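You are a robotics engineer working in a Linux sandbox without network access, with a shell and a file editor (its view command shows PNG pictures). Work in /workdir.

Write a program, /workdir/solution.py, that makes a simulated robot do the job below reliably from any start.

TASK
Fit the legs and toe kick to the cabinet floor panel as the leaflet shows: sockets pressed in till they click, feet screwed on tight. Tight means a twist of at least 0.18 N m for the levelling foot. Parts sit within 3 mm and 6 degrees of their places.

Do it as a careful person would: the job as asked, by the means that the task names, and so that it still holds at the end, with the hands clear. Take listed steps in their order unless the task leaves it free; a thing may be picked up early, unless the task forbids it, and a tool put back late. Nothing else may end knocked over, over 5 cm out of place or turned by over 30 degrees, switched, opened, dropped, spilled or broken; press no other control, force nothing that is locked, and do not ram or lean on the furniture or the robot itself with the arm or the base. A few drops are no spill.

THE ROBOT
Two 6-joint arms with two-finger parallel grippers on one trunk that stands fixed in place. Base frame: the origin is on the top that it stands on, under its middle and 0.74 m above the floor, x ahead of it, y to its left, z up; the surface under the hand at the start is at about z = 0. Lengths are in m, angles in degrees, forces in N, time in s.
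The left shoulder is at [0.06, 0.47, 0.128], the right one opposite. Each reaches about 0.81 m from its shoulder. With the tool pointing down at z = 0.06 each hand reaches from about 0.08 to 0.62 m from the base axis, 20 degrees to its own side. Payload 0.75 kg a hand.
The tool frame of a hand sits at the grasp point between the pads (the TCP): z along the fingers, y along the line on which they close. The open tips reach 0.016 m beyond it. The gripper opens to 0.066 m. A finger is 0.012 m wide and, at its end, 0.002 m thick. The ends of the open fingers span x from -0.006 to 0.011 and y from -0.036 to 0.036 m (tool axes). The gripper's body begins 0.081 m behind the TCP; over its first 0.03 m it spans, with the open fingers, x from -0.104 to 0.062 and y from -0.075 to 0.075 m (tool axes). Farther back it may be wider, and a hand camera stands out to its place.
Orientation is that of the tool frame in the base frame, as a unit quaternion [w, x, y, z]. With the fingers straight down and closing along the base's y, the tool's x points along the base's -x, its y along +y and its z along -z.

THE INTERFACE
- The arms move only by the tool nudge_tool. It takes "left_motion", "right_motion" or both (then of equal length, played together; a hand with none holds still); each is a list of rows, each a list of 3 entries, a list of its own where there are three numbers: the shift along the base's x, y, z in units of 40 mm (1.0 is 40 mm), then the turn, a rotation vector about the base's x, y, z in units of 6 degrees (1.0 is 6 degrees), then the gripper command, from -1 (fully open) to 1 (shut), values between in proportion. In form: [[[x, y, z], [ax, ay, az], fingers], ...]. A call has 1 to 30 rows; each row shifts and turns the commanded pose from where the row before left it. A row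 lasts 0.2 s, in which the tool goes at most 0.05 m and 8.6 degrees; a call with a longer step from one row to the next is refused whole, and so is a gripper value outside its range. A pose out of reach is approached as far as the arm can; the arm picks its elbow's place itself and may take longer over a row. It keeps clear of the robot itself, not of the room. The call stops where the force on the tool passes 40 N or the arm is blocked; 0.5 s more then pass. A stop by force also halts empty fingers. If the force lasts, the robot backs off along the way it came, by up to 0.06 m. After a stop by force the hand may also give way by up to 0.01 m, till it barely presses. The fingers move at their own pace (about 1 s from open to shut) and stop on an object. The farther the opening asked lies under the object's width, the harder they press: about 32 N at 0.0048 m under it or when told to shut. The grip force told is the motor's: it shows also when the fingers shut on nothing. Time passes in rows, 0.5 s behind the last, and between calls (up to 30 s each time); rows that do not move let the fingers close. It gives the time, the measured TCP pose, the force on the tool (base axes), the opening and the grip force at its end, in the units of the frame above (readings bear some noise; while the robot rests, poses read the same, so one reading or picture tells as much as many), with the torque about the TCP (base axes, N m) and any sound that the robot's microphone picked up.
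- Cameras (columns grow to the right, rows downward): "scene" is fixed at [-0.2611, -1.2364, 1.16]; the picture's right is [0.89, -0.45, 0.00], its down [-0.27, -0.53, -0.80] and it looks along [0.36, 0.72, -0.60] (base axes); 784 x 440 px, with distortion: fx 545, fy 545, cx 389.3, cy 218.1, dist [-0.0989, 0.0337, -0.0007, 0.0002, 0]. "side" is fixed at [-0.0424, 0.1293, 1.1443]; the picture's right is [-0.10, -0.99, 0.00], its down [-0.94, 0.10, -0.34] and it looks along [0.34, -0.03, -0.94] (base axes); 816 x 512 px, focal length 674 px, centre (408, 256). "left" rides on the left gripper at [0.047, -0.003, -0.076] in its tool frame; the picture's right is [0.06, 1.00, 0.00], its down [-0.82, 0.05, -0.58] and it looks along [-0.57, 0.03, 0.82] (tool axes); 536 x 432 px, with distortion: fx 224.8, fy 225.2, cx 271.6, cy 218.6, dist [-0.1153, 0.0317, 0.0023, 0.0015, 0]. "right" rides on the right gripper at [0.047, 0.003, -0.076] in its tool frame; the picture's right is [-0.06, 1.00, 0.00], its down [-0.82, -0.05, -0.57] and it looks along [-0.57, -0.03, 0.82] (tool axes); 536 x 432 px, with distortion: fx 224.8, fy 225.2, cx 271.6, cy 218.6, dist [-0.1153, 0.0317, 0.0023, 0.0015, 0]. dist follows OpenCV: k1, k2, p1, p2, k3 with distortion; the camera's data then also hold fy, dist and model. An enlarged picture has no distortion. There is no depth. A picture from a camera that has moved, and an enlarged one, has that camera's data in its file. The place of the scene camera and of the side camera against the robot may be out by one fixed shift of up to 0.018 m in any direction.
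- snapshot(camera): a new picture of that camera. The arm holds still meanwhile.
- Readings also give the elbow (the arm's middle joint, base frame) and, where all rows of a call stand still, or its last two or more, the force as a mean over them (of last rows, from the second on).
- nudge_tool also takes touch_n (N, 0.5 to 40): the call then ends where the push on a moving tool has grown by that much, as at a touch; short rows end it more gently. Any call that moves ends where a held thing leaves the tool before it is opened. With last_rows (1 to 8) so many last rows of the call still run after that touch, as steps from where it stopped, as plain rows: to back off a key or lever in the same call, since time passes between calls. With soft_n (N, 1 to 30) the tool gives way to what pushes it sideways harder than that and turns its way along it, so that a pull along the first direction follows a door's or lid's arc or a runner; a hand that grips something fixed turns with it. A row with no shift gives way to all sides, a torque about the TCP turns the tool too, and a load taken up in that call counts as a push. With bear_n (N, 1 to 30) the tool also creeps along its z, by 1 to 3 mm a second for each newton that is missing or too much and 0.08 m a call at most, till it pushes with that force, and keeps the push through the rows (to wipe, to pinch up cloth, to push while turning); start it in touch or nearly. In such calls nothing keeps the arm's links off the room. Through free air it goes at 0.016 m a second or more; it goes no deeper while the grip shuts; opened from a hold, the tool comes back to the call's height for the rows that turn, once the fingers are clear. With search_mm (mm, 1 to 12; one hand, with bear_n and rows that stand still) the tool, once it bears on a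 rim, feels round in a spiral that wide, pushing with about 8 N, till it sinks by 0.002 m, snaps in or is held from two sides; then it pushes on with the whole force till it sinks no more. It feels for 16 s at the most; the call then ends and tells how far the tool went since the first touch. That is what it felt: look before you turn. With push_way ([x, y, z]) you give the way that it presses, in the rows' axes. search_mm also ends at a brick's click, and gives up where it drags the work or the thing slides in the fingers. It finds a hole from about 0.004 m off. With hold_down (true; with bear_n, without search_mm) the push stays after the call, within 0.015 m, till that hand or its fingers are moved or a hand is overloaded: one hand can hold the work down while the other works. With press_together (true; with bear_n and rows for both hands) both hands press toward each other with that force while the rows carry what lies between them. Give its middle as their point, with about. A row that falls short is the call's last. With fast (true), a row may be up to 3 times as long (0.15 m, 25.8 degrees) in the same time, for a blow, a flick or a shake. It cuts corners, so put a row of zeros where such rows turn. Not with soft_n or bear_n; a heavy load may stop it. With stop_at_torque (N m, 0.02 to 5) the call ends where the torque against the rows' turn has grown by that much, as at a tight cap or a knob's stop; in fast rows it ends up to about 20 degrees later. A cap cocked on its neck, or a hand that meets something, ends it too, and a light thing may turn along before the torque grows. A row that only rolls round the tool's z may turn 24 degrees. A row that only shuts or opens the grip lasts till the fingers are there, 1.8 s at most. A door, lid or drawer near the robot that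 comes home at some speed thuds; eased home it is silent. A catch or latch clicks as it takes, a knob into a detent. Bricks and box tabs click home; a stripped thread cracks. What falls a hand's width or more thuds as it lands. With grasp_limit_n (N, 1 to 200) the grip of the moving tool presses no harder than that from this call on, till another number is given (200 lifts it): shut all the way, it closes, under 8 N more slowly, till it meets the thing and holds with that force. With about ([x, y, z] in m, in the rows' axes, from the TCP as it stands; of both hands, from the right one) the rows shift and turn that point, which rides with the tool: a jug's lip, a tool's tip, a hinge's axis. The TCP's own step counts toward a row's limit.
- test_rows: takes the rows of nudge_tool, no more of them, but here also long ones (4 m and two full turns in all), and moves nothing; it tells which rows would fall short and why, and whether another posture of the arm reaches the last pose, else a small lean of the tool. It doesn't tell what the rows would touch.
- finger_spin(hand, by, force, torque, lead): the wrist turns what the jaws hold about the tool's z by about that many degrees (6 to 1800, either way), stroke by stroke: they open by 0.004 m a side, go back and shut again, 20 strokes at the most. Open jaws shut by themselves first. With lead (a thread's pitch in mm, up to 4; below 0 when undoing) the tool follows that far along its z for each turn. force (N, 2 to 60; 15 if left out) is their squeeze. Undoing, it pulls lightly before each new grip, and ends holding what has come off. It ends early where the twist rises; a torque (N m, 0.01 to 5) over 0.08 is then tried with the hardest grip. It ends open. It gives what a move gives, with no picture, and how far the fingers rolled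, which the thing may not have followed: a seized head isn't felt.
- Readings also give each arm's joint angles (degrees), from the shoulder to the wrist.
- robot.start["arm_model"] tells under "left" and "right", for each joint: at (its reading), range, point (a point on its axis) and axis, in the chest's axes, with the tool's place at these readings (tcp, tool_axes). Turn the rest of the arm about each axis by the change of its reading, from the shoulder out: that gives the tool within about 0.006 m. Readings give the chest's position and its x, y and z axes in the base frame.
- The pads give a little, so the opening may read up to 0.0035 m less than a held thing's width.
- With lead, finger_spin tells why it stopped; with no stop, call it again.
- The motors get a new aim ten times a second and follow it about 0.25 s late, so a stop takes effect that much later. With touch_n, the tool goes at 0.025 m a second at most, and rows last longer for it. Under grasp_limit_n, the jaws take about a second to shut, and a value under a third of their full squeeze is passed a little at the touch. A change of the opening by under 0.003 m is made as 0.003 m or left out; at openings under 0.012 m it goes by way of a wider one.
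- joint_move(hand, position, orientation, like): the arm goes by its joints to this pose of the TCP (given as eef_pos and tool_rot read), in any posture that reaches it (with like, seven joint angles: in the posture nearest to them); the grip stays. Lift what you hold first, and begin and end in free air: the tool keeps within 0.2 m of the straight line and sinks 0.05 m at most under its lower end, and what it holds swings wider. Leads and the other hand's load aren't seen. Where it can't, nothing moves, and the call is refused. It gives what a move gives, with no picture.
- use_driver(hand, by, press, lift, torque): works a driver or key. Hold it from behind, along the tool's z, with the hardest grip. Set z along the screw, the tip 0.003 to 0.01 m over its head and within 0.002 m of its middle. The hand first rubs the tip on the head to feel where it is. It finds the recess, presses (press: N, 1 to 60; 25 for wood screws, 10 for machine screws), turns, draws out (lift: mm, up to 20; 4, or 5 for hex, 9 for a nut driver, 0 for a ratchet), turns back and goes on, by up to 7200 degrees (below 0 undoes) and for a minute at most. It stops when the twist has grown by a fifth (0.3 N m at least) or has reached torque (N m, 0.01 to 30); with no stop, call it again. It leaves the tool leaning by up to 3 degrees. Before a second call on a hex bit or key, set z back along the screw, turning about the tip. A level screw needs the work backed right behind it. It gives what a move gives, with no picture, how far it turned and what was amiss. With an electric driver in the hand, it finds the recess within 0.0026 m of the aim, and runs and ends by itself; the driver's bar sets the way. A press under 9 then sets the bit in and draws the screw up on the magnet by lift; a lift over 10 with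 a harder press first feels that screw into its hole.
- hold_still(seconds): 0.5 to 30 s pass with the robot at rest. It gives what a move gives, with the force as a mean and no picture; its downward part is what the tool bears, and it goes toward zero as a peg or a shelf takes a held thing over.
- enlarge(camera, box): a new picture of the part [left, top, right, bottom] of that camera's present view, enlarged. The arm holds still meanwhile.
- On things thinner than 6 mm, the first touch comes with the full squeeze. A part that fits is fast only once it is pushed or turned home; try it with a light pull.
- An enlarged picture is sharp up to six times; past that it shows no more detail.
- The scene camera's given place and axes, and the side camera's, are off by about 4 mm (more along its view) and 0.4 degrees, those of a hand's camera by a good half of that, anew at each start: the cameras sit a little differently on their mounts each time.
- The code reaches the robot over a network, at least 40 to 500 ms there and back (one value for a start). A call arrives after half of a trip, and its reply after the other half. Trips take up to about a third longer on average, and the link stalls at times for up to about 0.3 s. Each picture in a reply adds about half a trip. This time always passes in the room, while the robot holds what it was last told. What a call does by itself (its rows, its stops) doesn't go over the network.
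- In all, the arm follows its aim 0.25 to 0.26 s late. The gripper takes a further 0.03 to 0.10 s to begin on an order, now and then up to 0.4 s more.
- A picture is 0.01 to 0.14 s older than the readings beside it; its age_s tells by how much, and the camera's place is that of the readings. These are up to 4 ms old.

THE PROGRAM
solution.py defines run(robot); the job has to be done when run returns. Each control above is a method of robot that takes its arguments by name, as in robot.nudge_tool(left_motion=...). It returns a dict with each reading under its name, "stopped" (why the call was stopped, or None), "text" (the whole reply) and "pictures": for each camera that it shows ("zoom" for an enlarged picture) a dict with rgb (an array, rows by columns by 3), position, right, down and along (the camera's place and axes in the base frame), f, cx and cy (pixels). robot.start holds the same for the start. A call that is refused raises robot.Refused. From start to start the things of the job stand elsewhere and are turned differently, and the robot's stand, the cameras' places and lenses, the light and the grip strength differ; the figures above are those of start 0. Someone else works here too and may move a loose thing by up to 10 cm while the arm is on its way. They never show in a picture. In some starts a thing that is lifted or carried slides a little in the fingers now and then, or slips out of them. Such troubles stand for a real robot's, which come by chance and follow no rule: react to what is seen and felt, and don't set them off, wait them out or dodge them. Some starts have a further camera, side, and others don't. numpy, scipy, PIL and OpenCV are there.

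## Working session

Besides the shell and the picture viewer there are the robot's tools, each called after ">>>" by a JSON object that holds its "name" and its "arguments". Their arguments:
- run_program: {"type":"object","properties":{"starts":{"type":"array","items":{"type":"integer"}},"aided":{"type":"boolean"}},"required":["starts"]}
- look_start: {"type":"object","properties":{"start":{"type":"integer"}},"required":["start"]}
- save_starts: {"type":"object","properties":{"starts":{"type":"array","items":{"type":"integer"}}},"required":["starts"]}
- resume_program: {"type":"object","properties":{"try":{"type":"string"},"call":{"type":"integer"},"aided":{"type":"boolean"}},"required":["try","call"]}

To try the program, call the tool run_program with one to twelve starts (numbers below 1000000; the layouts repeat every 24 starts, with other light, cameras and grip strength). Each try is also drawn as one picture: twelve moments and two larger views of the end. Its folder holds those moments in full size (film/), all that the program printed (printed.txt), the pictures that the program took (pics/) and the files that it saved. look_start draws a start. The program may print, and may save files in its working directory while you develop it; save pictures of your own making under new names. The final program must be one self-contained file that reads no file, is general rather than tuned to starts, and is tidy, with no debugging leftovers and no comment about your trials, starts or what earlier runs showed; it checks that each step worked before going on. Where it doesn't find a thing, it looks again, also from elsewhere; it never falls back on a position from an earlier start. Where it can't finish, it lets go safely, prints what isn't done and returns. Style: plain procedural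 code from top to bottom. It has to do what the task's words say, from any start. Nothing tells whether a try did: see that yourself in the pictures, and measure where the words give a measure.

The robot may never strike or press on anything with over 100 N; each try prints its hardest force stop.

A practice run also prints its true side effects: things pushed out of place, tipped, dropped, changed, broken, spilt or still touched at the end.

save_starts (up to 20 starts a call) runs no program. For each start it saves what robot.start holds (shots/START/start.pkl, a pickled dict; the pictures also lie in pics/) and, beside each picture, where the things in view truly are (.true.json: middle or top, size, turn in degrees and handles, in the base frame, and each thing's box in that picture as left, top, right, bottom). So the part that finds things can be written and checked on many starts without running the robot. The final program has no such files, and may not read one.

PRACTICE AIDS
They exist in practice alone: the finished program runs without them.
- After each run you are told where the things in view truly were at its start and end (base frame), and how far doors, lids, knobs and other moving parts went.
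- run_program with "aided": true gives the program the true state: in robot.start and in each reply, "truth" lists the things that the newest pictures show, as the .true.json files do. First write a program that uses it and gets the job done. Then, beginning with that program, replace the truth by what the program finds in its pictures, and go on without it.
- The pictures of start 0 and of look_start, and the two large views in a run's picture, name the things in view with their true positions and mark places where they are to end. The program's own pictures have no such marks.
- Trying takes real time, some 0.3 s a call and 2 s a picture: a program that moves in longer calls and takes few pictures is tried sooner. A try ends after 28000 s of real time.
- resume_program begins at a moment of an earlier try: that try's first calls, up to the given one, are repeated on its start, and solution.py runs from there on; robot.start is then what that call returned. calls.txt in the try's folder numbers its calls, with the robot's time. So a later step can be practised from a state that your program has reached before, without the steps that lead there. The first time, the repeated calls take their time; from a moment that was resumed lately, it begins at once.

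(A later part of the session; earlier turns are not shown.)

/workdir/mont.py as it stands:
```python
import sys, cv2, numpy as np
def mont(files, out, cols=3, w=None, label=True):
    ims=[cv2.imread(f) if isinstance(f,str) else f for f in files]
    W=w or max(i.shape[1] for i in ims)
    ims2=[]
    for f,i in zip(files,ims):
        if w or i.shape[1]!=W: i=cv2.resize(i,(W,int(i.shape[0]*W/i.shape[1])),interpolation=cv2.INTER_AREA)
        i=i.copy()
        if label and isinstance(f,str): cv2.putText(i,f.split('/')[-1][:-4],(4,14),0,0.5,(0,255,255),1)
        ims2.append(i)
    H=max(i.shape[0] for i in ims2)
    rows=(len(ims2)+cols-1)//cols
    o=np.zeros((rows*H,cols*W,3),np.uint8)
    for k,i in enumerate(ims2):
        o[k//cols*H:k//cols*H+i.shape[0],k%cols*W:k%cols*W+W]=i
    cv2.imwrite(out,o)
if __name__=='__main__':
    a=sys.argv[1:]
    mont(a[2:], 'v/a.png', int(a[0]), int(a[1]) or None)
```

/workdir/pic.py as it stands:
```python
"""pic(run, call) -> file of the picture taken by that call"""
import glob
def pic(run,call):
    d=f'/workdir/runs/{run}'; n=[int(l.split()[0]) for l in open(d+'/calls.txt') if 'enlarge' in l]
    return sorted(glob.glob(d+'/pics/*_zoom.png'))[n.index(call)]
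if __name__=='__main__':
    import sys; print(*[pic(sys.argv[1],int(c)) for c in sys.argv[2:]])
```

```bash
cd /workdir && cat src/62_find.py src/75_survey.py; cat d3.py dev/h.py
```

```text
# How far a guess may be out, in x, y, z and about them.
STANDING = [6 * MM, 6 * MM, 2 * MM, 0.3 * DEG, 0.3 * DEG, 12 * DEG]
RELEASED = [3 * MM] * 3 + [DEG, DEG, 3 * DEG]
HELD = [3 * MM] * 3 + [2 * DEG] * 3
SLID = [5 * MM] * 3 + [6 * DEG] * 3

SHIFTS = np.array([[0, 0, 0], [4, 0, 0], [-4, 0, 0], [0, 4, 0], [0, -4, 0]]) * MM
OTHER_TURNS = {"socket": (0, 30, 60), "leg": (0, 30, 60)}
LEAST_SCORE = {"socket": 0.76, "foot": 0.76, "leg": 0.74, "clip": 0.78, "board": 0.68}
USUAL_SHARE = {"socket": 0.7, "foot": 0.8, "leg": 0.62, "clip": 0.62, "board": 0.62}
GOOD_CLOSE_SHARE = {"socket": 0.68, "foot": 0.62, "leg": 0.65, "clip": 0.78, "board": 0.6}
LEAST_CLOSE_SHARE = {"socket": 0.45, "foot": 0.43, "leg": 0.43, "clip": 0.47, "board": 0.33}
LEAST_QUALITY = 0.53
RACK_HEIGHT = 10 * MM


def best_views(views, kind, frame):
    """The few views that show most of a thing, from near and from above."""
    def merit(view):
        eye = view["camera"][:3, 3]
        shown = inside_picture(view, project(view, corners)[0]) & ~hidden(corners, eye, *view["blockers"][0])
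        return shown.mean() ** 3 * (eye[2] - frame[2, 3]) / norm(eye - frame[:3, 3]) ** 2

    corners = corners_of(kind, frame)
    merits = np.array([merit(view) for view in views])
    return [views[i] for i in np.argsort(-merits)[:3] if merits[i] > 0.4 * merits.max()]


def eyes_seen(view, frame):
    """By how many the dark ones outnumber the light ones among the points at which a board so placed shows its eyes."""
    def tones(points):
        pixels = project(view, points)[0]
        columns, rows = np.round(pixels[inside_picture(view, pixels)]).astype(int).T
        return view["rgb"][rows, columns, 0]

    points = apply(frame, np.concatenate([circle(13, 46, eye, 8) for eye in EYES]))
    for blocker in [(SHAPES["board"]["solids"][:1], frame, MM), *view["blockers"]]:
        points = points[~hidden(points, view["camera"][:3, 3], *blocker)]
    wood = tones(apply(frame, lined_up((-160, 0, 92), (160, 0, 92), 20)))
    return np.sum(np.where(tones(points) < 0.38 * np.median(wood), 1, -1)) if len(wood) else 0


def examine(views, kind, guess, spread=STANDING, blockers=()):
    """Fit a standing part near the guess. Gives its pose and its quality: how well it fits, 1 being as usual."""
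    views = [view | {"blockers": [*view["blockers"], *blockers]} for view in best_views(views, kind, guess)]
    fits = [fit(views, SHAPES[kind], guess @ pose(yaw=turn * DEG), spread, 7 * MM)
            for turn in OTHER_TURNS.get(kind, (0,))]
    frame, share = max(fits, key=lambda result: result[1])
    twin = frame @ pose(yaw=np.pi)
    if kind == "board" and sum(eyes_seen(view, twin) - eyes_seen(view, frame) for view in views) > 0:
        frame, share = fit(views, SHAPES[kind], twin, spread, 4 * MM)
    return frame, share / USUAL_SHARE[kind]


def fit_close(view, kind, guess, spread, others, wider):
    """A part's pose in a close view, or None. If the guess fits poorly, the others are tried with a wider spread."""
    fits = [fit([view], SHAPES[kind], guess, spread, spread[0] + MM)]
    if fits[0][1] < GOOD_CLOSE_SHARE[kind]:
        fits += [fit([view], SHAPES[kind], other, wider, wider[0] + MM) for other in others]
    frame, share = max(fits, key=lambda result: result[1] + 0.04 * (result is fits[0]))
    log('  ' + ('load' if spread is HELD else 'left' if spread is RELEASED else 'seen'), kind, round(share, 2), rel(nearest_turn(kind, frame, guess), guess), round(fits[0][1], 2), truth_near(frame, kind) or '')  #dbg
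    save(view, [(SHAPES[kind], frame)], 'close') if len(fits) > 1 else None  #dbg
    if kind == "board":
        # A close view runs along the board and hardly tells where its ends are, so the guess stands in that direction.
        spot = np.array(GRIPS[kind][0][0]) * MM
        frame = frame @ pose((apply(inv(frame) @ guess, spot) - spot) * [1, 0, 0])
    return nearest_turn(kind, frame, guess) if share > LEAST_CLOSE_SHARE[kind] else None


def missing(world):
    return [kind for kind, total in PARTS.items() if len(of_kind(world, kind)) < total]


def add_part(world, kind, frame):
    """Add a part to the world, unless that place is taken or none of its kind is missing."""
    thing = {"kind": kind, "pose": frame, "done": False}
    thing["site"] = site_of(world, thing)
    others = all_but(world, world["panel"])
    apart = distance_to(corners_of(kind, frame), others).min() > -3 * MM
    apart &= all(spacing(frame, other["pose"]) > 25 * MM for other in others)
    if kind in missing(world) and (apart if thing["site"] is None else thing["site"] in free_sites(world, kind)):
        world["things"].append(thing)


def find_parts(world, views):
    """Add those missing parts that the views show to the world. Gives the spots that deserve a closer look."""
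    cells = np.c_[GRID.reshape(-1, 2), np.full(GRID[..., 0].size, 9 * MM)]
    to_panel = distance_to(cells, [world["panel"]]).reshape(GRID.shape[:2])
    vacant = distance_to(cells + 15 * MM * UP, world["things"]).reshape(GRID.shape[:2]) > 5 * MM
    vacant &= np.any([norm(GRID - arm["shoulder"][:2], axis=2) < 0.72 for arm in world["arms"]], axis=0)
    maps, found = {}, []
    for kind in missing(world):
        grounds = [(0.0, to_panel > 0), (PANEL_TOP, to_panel < 0)] + [(RACK_HEIGHT, to_panel > 0)] * (kind == "board")
        for base, ground in grounds:
            for guess, score in candidates(views, kind, 2 * PARTS[kind] + 1, maps, base, vacant & ground):
                if score > LEAST_SCORE[kind]:
                    found.append((*examine(views, kind, guess), kind))
        seats = [seat(world, kind, site) for site in free_sites(world, kind) if kind in world["begun"]]
        for place in seats + [raised(place, -THREAD_LENGTH) for place in seats if kind == "foot"]:
            found.append((*examine(views, kind, place, STANDING, blockers_near(world, place)), kind))
    found.sort(key=lambda result: -result[1])
    for frame, quality, kind in found:
        if quality > LEAST_QUALITY:
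            add_part(world, kind, frame)
    log('  found', [(kind, round(quality, 2), frame[:3, 3].round(3).tolist()) for frame, quality, kind in found[:22]], 'missing', missing(world))  #dbg
    return [frame[:3, 3] for frame, _, kind in found
            if kind in missing(world) and distance_to([frame[:3, 3] + 25 * MM * UP], world["things"])[0] > 5 * MM]


# ---------------------------------------------------------------- getting to know the table

# Ways to look at a spot: so many degrees aside and so many metres short of it, at this height, with this roll.
STANCES = [(0, 0.08, 0.25, 0), (-8, 0.1, 0.24, -95), (8, 0.04, 0.2, -50), (0, 0.03, 0.15, 0), (0, 0.16, 0.19, 60),
           (12, 0.07, 0.2, 100), (-10, 0.12, 0.28, 30), (10, 0.12, 0.28, -30), (0, 0.0, 0.22, -120)]

# Stations from which an arm's camera covers its side of the table.
SWEEP = [(75, 0.33, 0.3, 0, -90), (52, 0.33, 0.3, 0, -90), (29, 0.33, 0.3, 0, -90), (6, 0.33, 0.3, 0, -90),
         (-17, 0.33, 0.3, 0, -90), (-40, 0.3, 0.3, 0, -90), (-18, 0.48, 0.28, 14, 0), (10, 0.48, 0.28, 14, 0),
         (38, 0.48, 0.28, 14, 0)]


def make_world(start):
    """All that is known of the arms and the table. The panel is first looked for between the hands."""
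    arms = [make_arm(start, "left", 1), make_arm(start, "right", -1)]
    panel = {"kind": "panel", "pose": pose([np.mean([tool_of(arm)[0, 3] for arm in arms]), 0, 0])}
    stands = [{"kind": "pedestal", "pose": pose(arm["shoulder"] * [1, 1, 0])} for arm in arms]
    things = [{"kind": "pole", "pose": pose()}, *stands, panel]
    return {"arms": arms, "panel": panel, "things": things, "snags": [], "hints": [], "sweeps": 0, "begun": set()}


def station(arm, bearing, radius, height, lean=0.0, roll=0.0):
    """A pose of the tool by its bearing from the shoulder (degrees, towards the middle) and its distance."""
    spot = pose(arm["shoulder"] * [1, 1, 0], -arm["side"] * bearing * DEG) @ pose([radius, 0, height])
    return spot @ pitch(np.pi - lean * DEG) @ pose(yaw=arm["side"] * roll * DEG)


def facing(arm, target, aside, short, height, roll):
    """A pose of the tool whose camera has the target in its free field beside the fingers."""
    x, y, _ = target - arm["shoulder"]
    bearing = aside - arm["side"] * np.arctan2(y, x) / DEG
    tool = station(arm, bearing, np.clip(np.hypot(x, y) - short, 0.22, 0.49), height, 0, roll)
    for _ in range(3):
        ray = target - (tool @ arm["mount"])[:3, 3]
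        tool = turned(tool, np.cross(tool[:3, :3] @ [-0.12, 0, 0.99], ray / norm(ray)), tool[:3, 3])
    return drawn_in(arm, tool)


def park(robot, world, arm):
    goal = station(arm, 0, 0.3, 0.28)
    if norm(difference(goal, tool_of(arm))[:3]) > 30 * MM:
        move(robot, arm, route(world, arm, goal))


def travel(robot, world, arm, goal, rest=2):
    """Park the other arm and take this one to the goal. Tells whether it got there unhindered."""
    for other in world["arms"]:
        if other is not arm:
            park(robot, world, other)
    return not move(robot, arm, route(world, arm, goal), rest=rest)["stopped"]


def safe_among(world, arm, tools):
    """Those of these poses that the arm can take with room to spare."""
    hand, others = hand_points(arm["opening"], arm["load"]), all_but(world, arm["load"])
    return [tool for tool in tools if in_reach(arm, tool) and room(hand, [tool], others) > 10 * MM]


def views_from(robot, world, arm, tools):
    """A view from each of these poses that the arm can safely take."""
    views = []
    for tool in safe_among(world, arm, tools):
        travel(robot, world, arm, tool, rest=3)
        views.append(look(robot, arm))
    return views


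def survey(robot, world):
    """Calibrate both arms on the panel's holes and look over the whole table. Tells whether both saw the panel."""
    panel, views, sightings = world["panel"], [], []

    def count(arm):
        return sum(view["arm"] is arm for view, _ in sightings)

    def learn_from(view):
        sighting = sight_panel(aligned(view), panel["pose"], search=len(sightings) < 2 or not count(view["arm"]))
        if sighting:
            sightings.append((view, sighting[1]))
            panel["pose"] = calibrate(world["arms"], panel["pose"] if sightings[1:] else sighting[0], sightings)

    for arm in world["arms"]:
        for number, stance in enumerate(STANCES):
            if number < 6 or count(arm) < 4:
                for view in views_from(robot, world, arm, [facing(arm, panel["pose"][:3, 3], *stance)]):
                    views.append(view)
                    learn_from(view)
        views += views_from(robot, world, arm, [station(arm, *place) for place in SWEEP])
    for view in views:
        if all(view is not used for used, _ in sightings):
            learn_from(view)
    log('sightings', [count(arm) for arm in world["arms"]], np.array([np.sqrt(((project(aligned(v), apply(panel['pose'], m[:, :3]))[0] - m[:, 3:]) ** 2).mean()) for v, m in sightings]))  #dbg
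    if min(count(arm) for arm in world["arms"]) < 2:
        return False
    views = [aligned(view) for view in views]
    behind = GRID[..., 0] > corners_of("panel", panel["pose"])[:, 0].max()
    world["things"].append({"kind": "leaflet", "pose": candidates(views, "leaflet", 1, {}, 0, behind)[0][0]})
    world["hints"] = find_parts(world, views)[:6]
    surveyed(world, views)  #dbg
    return True


def views_of_spot(robot, world, spot):
    """Views of a spot and what is round it, by the nearer arm."""
    arm = min(world["arms"], key=lambda arm: norm(spot - arm["shoulder"]))
    stances = [(0, 0.06, 0.22, 0), (-8, 0.1, 0.2, -80), (8, 0.1, 0.2, 60)]
    return views_from(robot, world, arm, [facing(arm, spot, *stance) for stance in stances])


def look_again(robot, world):
    """Look for the missing parts: where something was seen or lost, else all over the table from new stations."""
    if world["hints"]:
        spot = world["hints"].pop(0)
        log('look again at', spot)  #dbg
        world["hints"] = [hint for hint in world["hints"] if norm((hint - spot)[:2]) > 60 * MM]
        views = views_of_spot(robot, world, spot)
        if views:
            find_parts(world, views)
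    else:
        world["sweeps"] += 1
        log('sweep again')  #dbg
        change = np.array([8, 0.02, -0.04, 0, 25]) * [world["sweeps"], 1, 1, 1, (-1) ** world["sweeps"]]
        views = [view for arm in world["arms"]
                 for view in views_from(robot, world, arm, [station(arm, *(change + place)) for place in SWEEP])]
        world["hints"] = find_parts(world, views)[:4]
    save_views(world, views)  #dbg


def forget(world, thing):
    """Note that a part is no longer where it was, so that it is looked for round there."""
    log('lost', thing["kind"], thing["pose"][:3, 3])  #dbg
    world["things"] = all_but(world, thing)
    world["hints"].insert(0, thing["pose"][:3, 3] * [1, 1, 0])
    world["sweeps"] = 0


def track_panel(robot, world, arm, search=True):
    """Look where the panel is now, as this hand sees it; what is fitted to it goes with it. Tells whether it was found.

    Without search it is only looked for within a few millimetres.
    """
    panel, view = world["panel"], look(robot, arm)
    fitted = [thing for thing in all_but(world, arm["load"]) if thing.get("site") is not None]
    members = [(SHAPES[thing["kind"]], inv(panel["pose"]) @ thing["pose"]) for thing in fitted]
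    thinned = [(member | {"samples": member["samples"][::3]}, place) for member, place in members]
    model = joined([(SHAPES["panel"], pose()), *thinned])
    if arm["load"] is not None:
        arm["load"]["pose"] = tool_of(arm) @ arm["load"]["hold"]
    blockers, last = blockers_near(world, panel["pose"], *fitted), levelled(panel["pose"], 0)

    def guesses():
        yield from ((last, reach * MM) for reach in ((5, 15, 35) if search else (2.5,)))
        for place, _ in candidates([view], "panel", 2, {}) if search else ():
            yield place @ pose(yaw=np.pi * (abs(yaw_of(inv(place) @ last)) > np.pi / 2)), 20 * MM

    best, found = 0.55, None
    for guess, reach in guesses():
        spread = [reach, reach, 1.5 * MM, 0.25 * DEG, 0.25 * DEG, reach * 5]
        frame, share = fit([view], model, guess, spread, reach, blockers)
        own = [(member["solids"], frame @ place, 1.5 * MM) for member, place in members]
        own_share = fit([view], SHAPES["panel"], frame, [1e-5] * 6, MM, blockers + own)[1]
        quality = max((own_share + min(1, 2 * share)) / 2, 1.3 * share)
        log('  panel', search, round(quality, 2), round(share, 2), rel(frame, panel["pose"]))  #dbg
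        if quality > best:
            best, found = quality, frame
        if best > 0.8:
            break
    save(view, [(model, last if found is None else found, (0, 255, 0), blockers)], 'panel') if best < 0.8 else None  #dbg
    if found is not None:
        shift = found @ inv(panel["pose"])
        for thing in [panel, *fitted]:
            thing["pose"] = shift @ thing["pose"]
    return found is not None


def blockers_near(world, frame, *spared):
    """The parts that may hide something at this place, as fit takes them."""
    return [(SHAPES[thing["kind"]]["solids"], thing["pose"], 1.5 * MM) for thing in all_but(world, *spared)
            if thing["kind"] in PARTS and spacing(thing["pose"], frame) < 0.3]
from vw import *
import sys,glob
from mont import mont
np.set_printoptions(suppress=True,linewidth=200,precision=1)
ims=[]
for d in sorted(glob.glob('runs/031_*')):
    run=d[5:]; k=0
    for i,(c,arm,l) in enumerate(events(run,'across')):
        w=ck(run,c); b=of_kind(w,'board')
        if not b: continue
        b=b[0]; v=view(run,c,w,46,arm)
        ins=[x for x in events(run,'inserted board') if c-6<x[0]<c]
        if not ins and i: continue
        k+=1
        if k>4: break
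        g=levelled(w['arms'][0]['load']['pose'] if 0 else seat(w,'board',0) if ins else b['pose'])
        v['blockers']=v['blockers']+blockers_near(w,g,b)
        fs=[examine([v],'board',g@pose([s*MM,0,0]),RELEASED if ins else STANDING) for s in range(-24,25,6)]; f,q=max(fs,key=lambda x:x[1]+.4*(eyes_seen(v,x[0])>2)); es=eyes_seen(v,f); ims.append(overlay(v,[(SHAPES['board'],f)])) if (run[-2:],c) in (('56',506),('56',456),('71',492),('71',547),('70',437),('53',399)) else 0
        txt=''
        if ins:
            S.look=lambda *a: v; b["pose"]=levelled(f@pose(46*MM*UP),f[2,3]); b['site']=None; v['arm']['load']=None
            v['blockers']=v['blockers'][:1]
            LL=[]; S.log=lambda *a: LL.append(a[2:4]); ok=track_panel(None,w,v['arm']); txt=(ok,[(float(a),float(b)) for a,b in LL][:2],difference(inv(seat(w,'board',0))@b['pose'],pose())/U6,site_of(w,b))
        print(run,c,round(yaw_of(f)/DEG),round(q,2),es,round(tilt_of(f)/DEG,1),np.array([x[1]*10 for x in fs]).round().astype(int),txt)

mont(ims,'v/a.png',3,536)
import pickle,os,time,sys
np.set_printoptions(suppress=True,linewidth=200,precision=2)
U6=np.array([MM]*3+[DEG]*3)
class Spy:
    def __init__(s,robot,n=0): s.r=robot; s.start=robot.start; s.n=n; s.t=robot.start.get('time',0); s.Refused=robot.Refused; s.truth=robot.start.get('truth'); s.last=robot.start
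    def __getattr__(s,k):
        f=getattr(s.r,k)
        def g(**kw):
            r=f(**kw); s.n+=1; s.t=r.get('time',s.t)
            if 'time' in r: s.last=r
            if r.get('truth'): s.truth=r['truth']
            o={a:b for a,b in kw.items() if not a.endswith('_motion') and a not in('box','camera','push_way')}
            extra=[l for l in r['text'].split('\n') if not l.startswith(('left_','right_','time','chest')) and 'joints allow' not in l] if k!='enlarge' else []
            if r.get('stopped') or any('heard' in l.lower() for l in extra): log('  call',k,o,'|',' '.join(extra)[:700])
            return r
        return g
SPY=None
def log(*a):
    with open('log.txt','a') as f: print(f'[{SPY.n} {SPY.t:.0f}]',*a,file=f)
def slim(v): return {k:x for k,x in v.items() if k not in('slopes','looks','arm')}|{'name':v['arm']['name']}
MOVES=[]
def checkpoint(world,tag=''):
    pickle.dump(MOVES,open('moves.pkl','wb'))
    pickle.dump(world,open(f'ck{SPY.n}.pkl','wb')); log('checkpoint',tag)
def begin(robot):
    global SPY
    if 'arm_model' in robot.start and robot.start['time']==0: SPY=Spy(robot); return SPY,None
    run,n=open('/workdir/resume.txt').read().split()[:2]; SPY=Spy(robot,int(n))
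    w=pickle.load(open(f'/workdir/runs/{run}/ck{n}.pkl','rb')); w.setdefault('snags',[])
    for a in w['arms']: a.setdefault('clicked',False)
    return SPY,w
def overlay(v,items,sc=1,gamma=.7):
    im=(255*(v['rgb'][:,:,::-1]/255.)**gamma).astype(np.uint8); im=cv2.resize(im,None,fx=sc,fy=sc,interpolation=cv2.INTER_CUBIC)
    for it in items:
        m,T=it[:2]; col=it[2] if len(it)>2 else (0,255,0)
        for u in project(v,apply(T,visible_edges(v,m,T,it[3] if len(it)>3 else ())[:,:3]))[0]: cv2.circle(im,tuple(np.round(((u+.5)*sc-.5)*8).astype(int)),6,col,-1,cv2.LINE_AA,3)
    return im
def tpose(t):
    T=pose([*t['centre'][:2],t['foot_top_z'][0]],t['yaw']*DEG)
    if t['name'].endswith('clip'): T=T@pose([0,-.0125,0])
    if t['name'].endswith('board'): T=T@pose([0,.01,0])
    return t['name'].split()[-1],T
def rel(a,b): return difference(a,b)/U6
def truth_near(T,kind):
    c=[tpose(t)[1:]+(t,) for t in SPY.truth or () if t['name'].endswith(kind)]
    if not c: return None
    F,t=min(c,key=lambda x:spacing(x[0],T)); return t['centre'],t['yaw'],t['tilt'],t['foot_top_z']
def save(v,items,tag): cv2.imwrite(f'o{SPY.n:03d}_{tag}.png',overlay(v,items,1,.6))
def surveyed(world,views):
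    for th in world['things'][3:]:
        if SPY.start.get('truth'):
            k,T=min([tpose(t) for t in SPY.start['truth']],key=lambda x:spacing(x[1],th['pose'])); log(th['kind'],k,th['pose'][:3,3],difference(th['pose'],T)[:3]/MM)
        else: log(th['kind'],th['pose'][:3,3],round(yaw_of(th['pose'])/DEG))
    if os.path.exists('/workdir/keepviews'): pickle.dump((SPY.start,world,[slim(v) for v in views]),open('z.pkl','wb'))
def save_views(world,views): pickle.dump((world,[slim(v) for v in views]),open(f'views{SPY.n}.pkl','wb'))
_forget=forget
LOST=[0]
def forget(world,thing):
    LOST[0]+=1; _forget(world,thing)
    if LOST[0]>5: raise SystemError('too many losses')
_aside=put_aside
def put_aside(*a):
    LOST[0]+=1; _aside(*a)
    if LOST[0]>5: raise SystemError('too many losses')
```

```bash
cd /workdir && python mont.py 3 536 runs/041_start142/o499_across.png runs/041_start142/o501_across.png runs/041_start142/o503_across.png runs/041_start142/o505_across.png runs/041_start142/o533_across.png; cat vw.py; sed -n 1,45p runs/041_start142/log.txt | cut -c1-400; grep -n -A3 'sweep again' runs/041_start142/log.txt | cut -c1-500
```

```text
import json,glob,re,pickle,cv2,numpy as np
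import solution as S
from solution import *
from pic import pic
S.log=lambda *a: None
S.save=lambda *a: None
def ck(run,call,after=False):
    ns=sorted(int(re.search(r'ck(\d+)',f)[1]) for f in glob.glob(f'/workdir/runs/{run}/ck*.pkl'))
    n=min(x for x in ns if x>=call) if after else max(x for x in ns if x<=call)
    return pickle.load(open(f'/workdir/runs/{run}/ck{n}.pkl','rb'))
def view(run,call,world,gap,name=None):
    f=pic(run,call); p=json.load(open(f[:-3]+'json')); rgb=cv2.imread(f)[:,:,::-1].copy()
    T=camera_pose(p)
    if name is None:
        name=min(world['arms'],key=lambda a:norm(T[:3,3]-a['shoulder']))['name']
    arm=[a for a in world['arms'] if a['name']==name][0]
    arm['readings']=inverse(arm|{'shoulder':arm['given_shoulder']},T@inv(arm['given_mount'])); arm['gap']=gap*MM
    return aligned({'rgb':rgb,'f':p['f'],'centre':np.array([p['cx'],p['cy']]),'arm':arm,'readings':arm['readings'],'fingers':fingers(gap*MM)})
def events(run,pat):
    out=[];arm=None
    for l in open(f'/workdir/runs/{run}/log.txt'):
        m=re.search(r'\] (plan \w+ \S+ \S+|strokes) (left|right)',l)
        if m: arm=m[2]
        if re.search(pat,l): out.append((int(l[1:].split()[0]),arm,l))
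    return out
[61 156] sightings [8, 6] [0.16 0.16 0.17 0.17 0.12 0.11 0.06 0.07 0.09 0.33 0.13 0.12 0.11 0.09]
[61 156]   found [('board', np.float64(1.23), [0.377, 0.485, 0.01]), ('socket', np.float64(1.21), [0.279, 0.574, -0.001]), ('socket', np.float64(1.15), [0.253, 0.292, -0.001]), ('foot', np.float64(1.15), [0.03, -0.131, -0.001]), ('board', np.float64(1.14), [0.377, 0.486, 0.006]), ('foot', np.float64(1.14), [0.361, -0.475, 0.001]), ('socket', np.float64(1.12), [0.307, 0.383, -0.001]), ('foot', np.f
[61 156] panel [0.32 0.05 0.  ] 89
[61 156] leaflet [0.51 0.18 0.  ] -2
[61 156] board [0.38 0.48 0.01] 1
[61 156] socket [ 0.28  0.57 -0.  ] -7
[61 156] socket [ 0.25  0.29 -0.  ] 7
[61 156] foot [ 0.03 -0.13 -0.  ] 0
[61 156] foot [ 0.36 -0.48  0.  ] 0
[61 156] socket [ 0.31  0.38 -0.  ] 81
[61 156] foot [ 0.31 -0.2  -0.  ] 1
[61 156] socket [ 0.14  0.3  -0.  ] -22
[61 156] clip [ 0.35  0.3  -0.  ] 147
[61 156] foot [ 0.43 -0.35 -0.  ] -1
[61 156] leg [ 0.52 -0.14  0.  ] 32
[61 156] leg [ 0.28 -0.28  0.  ] 30
[61 156] clip [ 0.47  0.27 -0.  ] 85
[61 156] leg [ 0.39 -0.18 -0.  ] 55
[61 156] look again at [ 0.7  -0.74 -0.  ]
[67 184]   found [('leg', np.float64(0.08), [0.663, -0.743, 0.0])] missing ['leg']
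[67 184] sweep again
[105 274]   found [('leg', np.float64(0.08), [0.268, 0.804, 0.0]), ('leg', np.float64(0.05), [0.749, -0.649, -0.0]), ('leg', np.float64(0.02), [0.688, 0.801, 0.0])] missing ['leg']
[105 274] look again at [0.27 0.8  0.  ]
[113 301]   found [('leg', np.float64(0.13), [0.49, 0.768, 0.0])] missing ['leg']
[113 301] look again at [ 0.75 -0.65 -0.  ]
[120 324]   found [('leg', np.float64(0.14), [0.751, -0.655, -0.0]), ('leg', np.float64(0.06), [0.727, -0.74, -0.0])] missing ['leg']
[120 324] look again at [0.69 0.8  0.  ]
[128 348]   found [] missing ['leg']
[128 348] checkpoint loop
[128 348] plan socket 0.0 0.0 left 0 0 [ 0.25  0.29 -0.  ] [0.31 0.18 0.01]
[130 356]   seen socket 0.8 [0.24 0.22 0.06 0.11 0.18 0.1 ] 0.8 
[131 358]     settle [ 1.36 -1.05 -0.29] [-0.23 -0.03  0.14] [-0.3   0.55  0.38  0.09 -0.07  0.06]
[132 360]     settle [ 0.08 -1.67  1.56] [-0.44  0.15  0.03] [-0.24  0.18  0.34  0.09 -0.07  0.07]
[133 361]     settle [-1.01 -0.39  1.66] [-0.08  0.45 -0.04] [-0.24  0.18  0.32  0.09  0.07 -0.2 ]
[134 363]   gap 51.7 [ 0.81  0.32 -1.79  0.06 -0.38  0.12]
[136 367]   panel True 1.24 0.95 [-0.09  0.58  1.04 -0.05 -0.01  0.03]
[138 371]   load socket 0.74 [0.46 1.21 0.06 0.33 0.71 0.  ] 0.74 
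[139 371]   panel False 1.13 0.87 [ 0.59 -0.09 -0.35  0.03 -0.04  0.04]
[140 373]     settle [-0.33  0.43  0.24] [ 0.34 -0.1   0.41] [ 0.3   0.55  0.38 -0.09 -0.07  0.2 ]
[140 373] checkpoint over
[142 376]     in near [ 0.16 -0.5   9.67 -0.2   0.34 -0.04] [-1.55  1.43  2.37] [ 0.02  0.53  0.01 -0.2   0.19  0.03] 3.0
[143 378]     in near [0.22 0.02 7.75 0.11 0.18 0.13] [-1.13  1.01  3.24] [-0.11  0.74 -0.07  0.12  0.33 -0.39] 3.0
[144 380]     in near [0.41 0.01 6.57 0.2  0.25 0.04] [-1.86  2.27  4.71] [-0.1   0.91  0.06  0.18  0.27 -0.44] 3.0
[145 381]     in held [ 0.54 -0.06  4.6   0.26  0.21 -0.14] [ 0.32  0.27 11.78] [-0.1   1.07  0.73  0.03 -0.51  0.14] 6.0
[146 383]     in held [ 0.6   0.03  3.08  0.09  0.05 -0.14] [ 1.42 -1.47 15.76] [-0.09  1.44  1.16  0.06 -0.19  0.14] 6.0
21:[67 184] sweep again
22-[105 274]   found [('leg', np.float64(0.08), [0.268, 0.804, 0.0]), ('leg', np.float64(0.05), [0.749, -0.649, -0.0]), ('leg', np.float64(0.02), [0.688, 0.801, 0.0])] missing ['leg']
23-[105 274] look again at [0.27 0.8  0.  ]
24-[113 301]   found [('leg', np.float64(0.13), [0.49, 0.768, 0.0])] missing ['leg']
--
136:[244 558] sweep again
137-[282 649]   found [('leg', np.float64(1.11), [0.183, -0.373, 0.001]), ('leg', np.float64(0.33), [-0.051, -0.156, -0.0]), ('leg', np.float64(0.3), [0.549, 0.802, 0.0]), ('leg', np.float64(0.22), [0.308, -0.071, 0.025]), ('leg', np.float64(0.22), [0.315, 0.177, 0.024]), ('leg', np.float64(0.2), [0.426, 0.177, 0.024]), ('leg', np.float64(0.14), [0.42, -0.075, 0.025]), ('leg', np.float64(0.12), [0.705, -0.743, -0.0]), ('leg', np.float64(0.12), [0.751, -0.653, 0.001])] missing []
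138-[282 649] checkpoint loop
139-[282 649] plan leg 0.0 0.0 right 0 0 [ 0.28 -0.28  0.  ] [ 0.31 -0.07  0.02]
```

View /workdir/v/a.png

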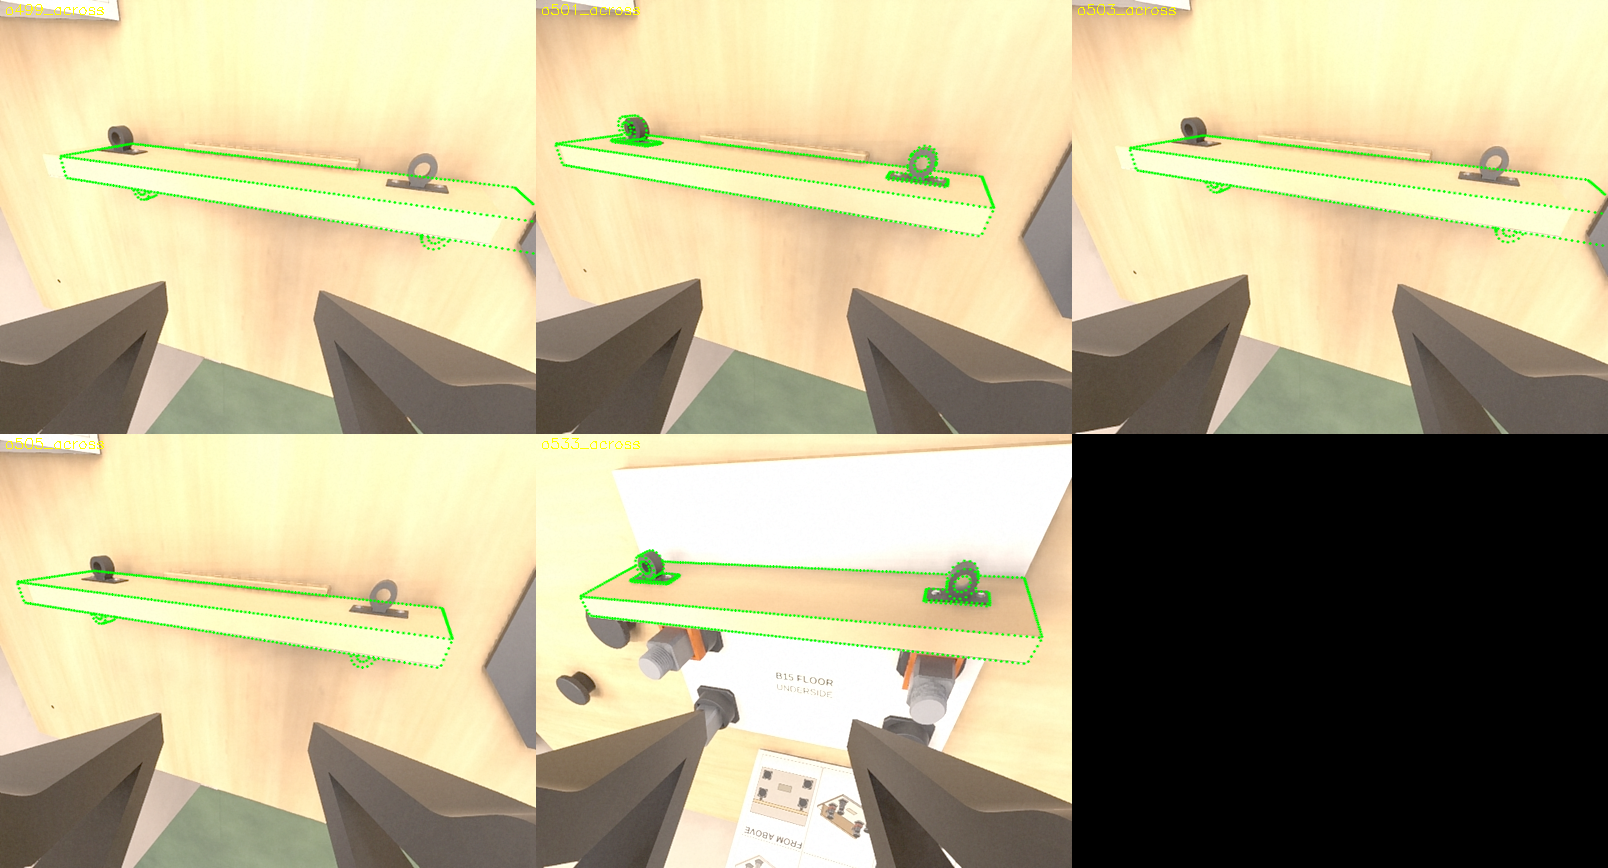

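```bash
cd /workdir && cat pic.py; ls runs | sed 's/_.*//' | sort | uniq -c | tail -12; cat src/60_search.py; sed -n 1,64p src/20_shapes.py
```

```text
"""pic(run, call) -> file of the picture taken by that call"""
import glob
def pic(run,call):
    d=f'/workdir/runs/{run}'; n=[int(l.split()[0]) for l in open(d+'/calls.txt') if 'enlarge' in l]
    return sorted(glob.glob(d+'/pics/*_zoom.png'))[n.index(call)]
if __name__=='__main__':
    import sys; print(*[pic(sys.argv[1],int(c)) for c in sys.argv[2:]])
     12 029
     12 030
     12 031
      1 032
      1 033
     12 034
      1 035
      1 036
      1 037
     12 038
      1 039
     12 041


# ---------------------------------------------------------------- searching the table

CELL = 3 * MM
GRID = np.stack(np.meshgrid(np.arange(-0.06, 0.76, CELL), np.arange(-0.75, 0.81, CELL), indexing="ij"), axis=-1)
WHITE, PLAIN, GREY, DARK, ORANGE, EDGE = range(6)


def dotted(outline, count):
    """So many points on each side of an outline."""
    shares = (np.arange(count) + 0.5) / count
    return np.concatenate([outline + share * (np.roll(outline, -1, axis=0) - outline) for share in shares])


def lined_up(start, end, count):
    return np.linspace(start, end, count) * MM


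# For each kind: the range of turns to try, and probes as (points at one height, look, whether it is to show there).
ROUND_PROBES = [(circle(width, 32, sides=12), DARK, width < 52) for width in (30, 46, 62, 84)]
PROBES = {
    "panel": (180 * DEG, [(dotted(rectangle(310, 250, 18), 5), WHITE, True),
                          (dotted(rectangle(370, 310, 18), 5), WHITE, False)]),
    "leaflet": (15 * DEG, [(dotted(rectangle(80, 405, 10, centre=(52, 0)), 7), PLAIN, True),
                           (dotted(rectangle(104, 435, 10, centre=(50, 0)), 7), PLAIN, False)]),
    "socket": (0, ROUND_PROBES),
    "foot": (0, ROUND_PROBES),
    "leg": (0, [(circle(14, z, sides=4), GREY, True) for z in (10, 50, 80)]
            + [(circle(width, z, sides=8), GREY, False) for width, z in ((50, 32), (38, 80))]),
    "clip": (360 * DEG, [(dotted(rectangle(35, 35, 10), 2), ORANGE, True), (rectangle(12, 12, 10), ORANGE, False),
                         (lined_up((0, 26, 10), (0, 40, 10), 3), ORANGE, True)]),
    "board": (180 * DEG, [(lined_up((-165, y, 92), (165, y, 92), 16), EDGE, y != 0) for y in (-8, 0, 0, 8)]
              + [(lined_up((-x, 0, 92), (x, 0, 92), 2), EDGE, x == 170) for x in (160, 170)]),
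}


def looks_of(view):
    """Masks of the pixels that are white, colourless, grey, dark, orange, on an edge and clear of the fingers.

    Colours are judged against the wood of the table.
    """
    tone = np.log(cv2.GaussianBlur(view["rgb"].astype(np.float32), (0, 0), 0.7) + 6)
    warmth, redness, light = tone[..., 0] - tone[..., 2], tone[..., 0] - tone[..., 1], tone[..., 1]
    height, width = light.shape
    pixels = np.stack(np.meshgrid(np.arange(1.5, width, 4), np.arange(1.5, height, 4)), axis=-1)
    free = ~hidden(on_plane(view, pixels.reshape(-1, 2), 0), view["camera"][:3, 3], *view["blockers"][0])
    free = cv2.resize(free.reshape(pixels.shape[:2]).astype(np.float32), (width, height)) > 0.9
    lit = free & (light >= np.percentile(light[free], 25))
    wood = lit & (warmth > np.percentile(warmth[lit], 90) - 0.2)
    plain = warmth < np.median(warmth[wood]) - 0.22
    white = plain & (tone[..., 2] > np.median(tone[..., 2][wood]) + 0.15)
    grey = plain & (light < np.median(light[wood]))
    dark = (light < np.median(light[wood]) - 0.6) & (warmth < np.median(warmth[wood]))
    orange = (redness > np.median(redness[wood]) + 0.28) & ~plain
    slope = sum(np.sum(slope ** 2, axis=2) for slope in slopes_of(view))
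    edge = slope / (slope + (2 * FAINT_EDGE) ** 2)
    return (np.dstack([white, plain, grey, dark, orange, edge, free]) * free[..., None] * 255).astype(np.uint8)


def evidence(views, z):
    """For each cell of the grid at height z, the share of the views that show each look. Steep views count most."""
    points = np.dstack([GRID, np.full(GRID.shape[:2], z)])
    total = np.zeros((*GRID.shape[:2], 7), np.float32)
    for view in views:
        if "looks" not in view:
            view["looks"] = looks_of(view)
        rays = points - view["camera"][:3, 3]
        weight = (rays[..., 2] ** 2 / np.sum(rays ** 2, axis=2)) ** 2
        pixels = project(view, points)[0].astype(np.float32)
        total += cv2.remap(view["looks"], pixels, None, cv2.INTER_LINEAR) * weight[..., None]
    return total[..., :6] / (total[..., 6:] + 5)


def candidates(views, kind, count, maps, base=0.0, allowed=True):
    """The likeliest poses of a thing that stands at height base, with their scores. maps keeps the evidence."""
    turns, probes = PROBES[kind]
    reach = max(norm(points[:, :2], axis=1).max() for points, _, _ in probes)
    border, layers = int(reach / CELL) + 1, []
    for points, look_, wanted in probes:
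        z = round(base + points[0, 2], 3)
        if z not in maps:
            maps[z] = evidence(views, z)
        layer = np.pad(maps[z][..., look_], border)
        layers.append((layer if wanted else 1 - layer) / len(points) / len(probes))
    rows, columns = GRID.shape[:2]
    best, best_yaw = np.zeros((2, rows, columns))
    for yaw in np.linspace(-turns / 2, turns / 2, int(turns * reach / CELL) + 1):
        score = np.zeros((rows, columns), np.float32)
        for (points, _, _), layer in zip(probes, layers):
            for i, j in np.round(apply(pose(yaw=yaw), points)[:, :2] / CELL).astype(int) + border:
                score += layer[i:i + rows, j:j + columns]
        best_yaw[score > best] = yaw
        best = np.maximum(best, score * allowed)
    found = []
    for _ in range(count):
        cell = np.unravel_index(best.argmax(), best.shape)
        found.append((pose([*GRID[cell], base], best_yaw[cell]), best[cell]))
        best[norm(GRID - GRID[cell], axis=2) < 35 * MM] = 0
    return found


# ---------------------------------------------------------------- shapes (given in millimetres)

def rectangle(width, depth, z, chamfer=0.0, centre=(0, 0)):
    x, y, c = width / 2, depth / 2, chamfer
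    corners = [(x, -y), (x, y), (-x, y), (-x, -y)]
    if chamfer:
        corners = [(x, c - y), (x, y - c), (x - c, y), (c - x, y),
                   (-x, y - c), (-x, c - y), (c - x, -y), (x - c, -y)]
    return np.c_[np.add(corners, centre), np.full(len(corners), z)] * MM


def circle(diameter, z, centre=(0, 0), sides=32):
    angles = np.arange(sides) * 2 * np.pi / sides
    return np.c_[diameter / 2 * np.c_[np.cos(angles), np.sin(angles)] + centre, np.full(sides, z)] * MM


def solid(*outlines):
    """The convex body round these outlines: its corners, faces and edges.

    An edge is (start, end, normals of its two faces, whether it shows between two visible faces).
    """
    hull = ConvexHull(np.concatenate(outlines))
    edges = []
    for i, neighbours in enumerate(hull.neighbors):
        for k, j in enumerate(neighbours):
            one, other = hull.equations[i, :3], hull.equations[j, :3]
            if i < j and one @ other < 0.9999:
                edges.append((*hull.points[np.delete(hull.simplices[i], k)], one, other, one @ other < 0.85))
    return {"corners": hull.points, "faces": np.unique(hull.equations.round(6), axis=0), "edges": edges}


def block(width, depth, bottom, top, chamfer=0.0, centre=(0, 0)):
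    return solid(*(rectangle(width, depth, z, chamfer, centre) for z in (bottom, top)))


def cylinder(diameter, bottom, top, centre=(0, 0), sides=32):
    return solid(*(circle(diameter, z, centre, sides) for z in (bottom, top)))


def rim(outline):
    """The edges of an opening in a face that looks up."""
    return [(a, b, UP, UP, True) for a, b in zip(outline, np.roll(outline, -1, axis=0))]


def shape(solids, openings=(), step=2.0):
    """Solids and sample points along their edges, about one step apart."""
    samples = []
    for a, b, one, other, sharp in [edge for body in solids for edge in body["edges"]] + list(openings):
        count = max(1, round(norm(b - a) / (step * MM)))
        for share in (np.arange(count) + 0.5) / count:
            samples.append(np.r_[a + share * (b - a), (b - a) / norm(b - a), one, other, sharp])
    return {"solids": solids, "samples": np.array(samples)}


def joined(members):
    """One shape made of several, each given with its pose."""
    solids, samples = [], []
    for model, frame in members:
        solids += [{"faces": body["faces"] @ inv(frame)} for body in model["solids"]]
        own = model["samples"]
        samples.append(np.c_[apply(frame, own[:, :3]), own[:, 3:12] @ np.kron(np.eye(3), frame[:3, :3].T), own[:, 12]])
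    return {"solids": solids, "samples": np.concatenate(samples)}
```

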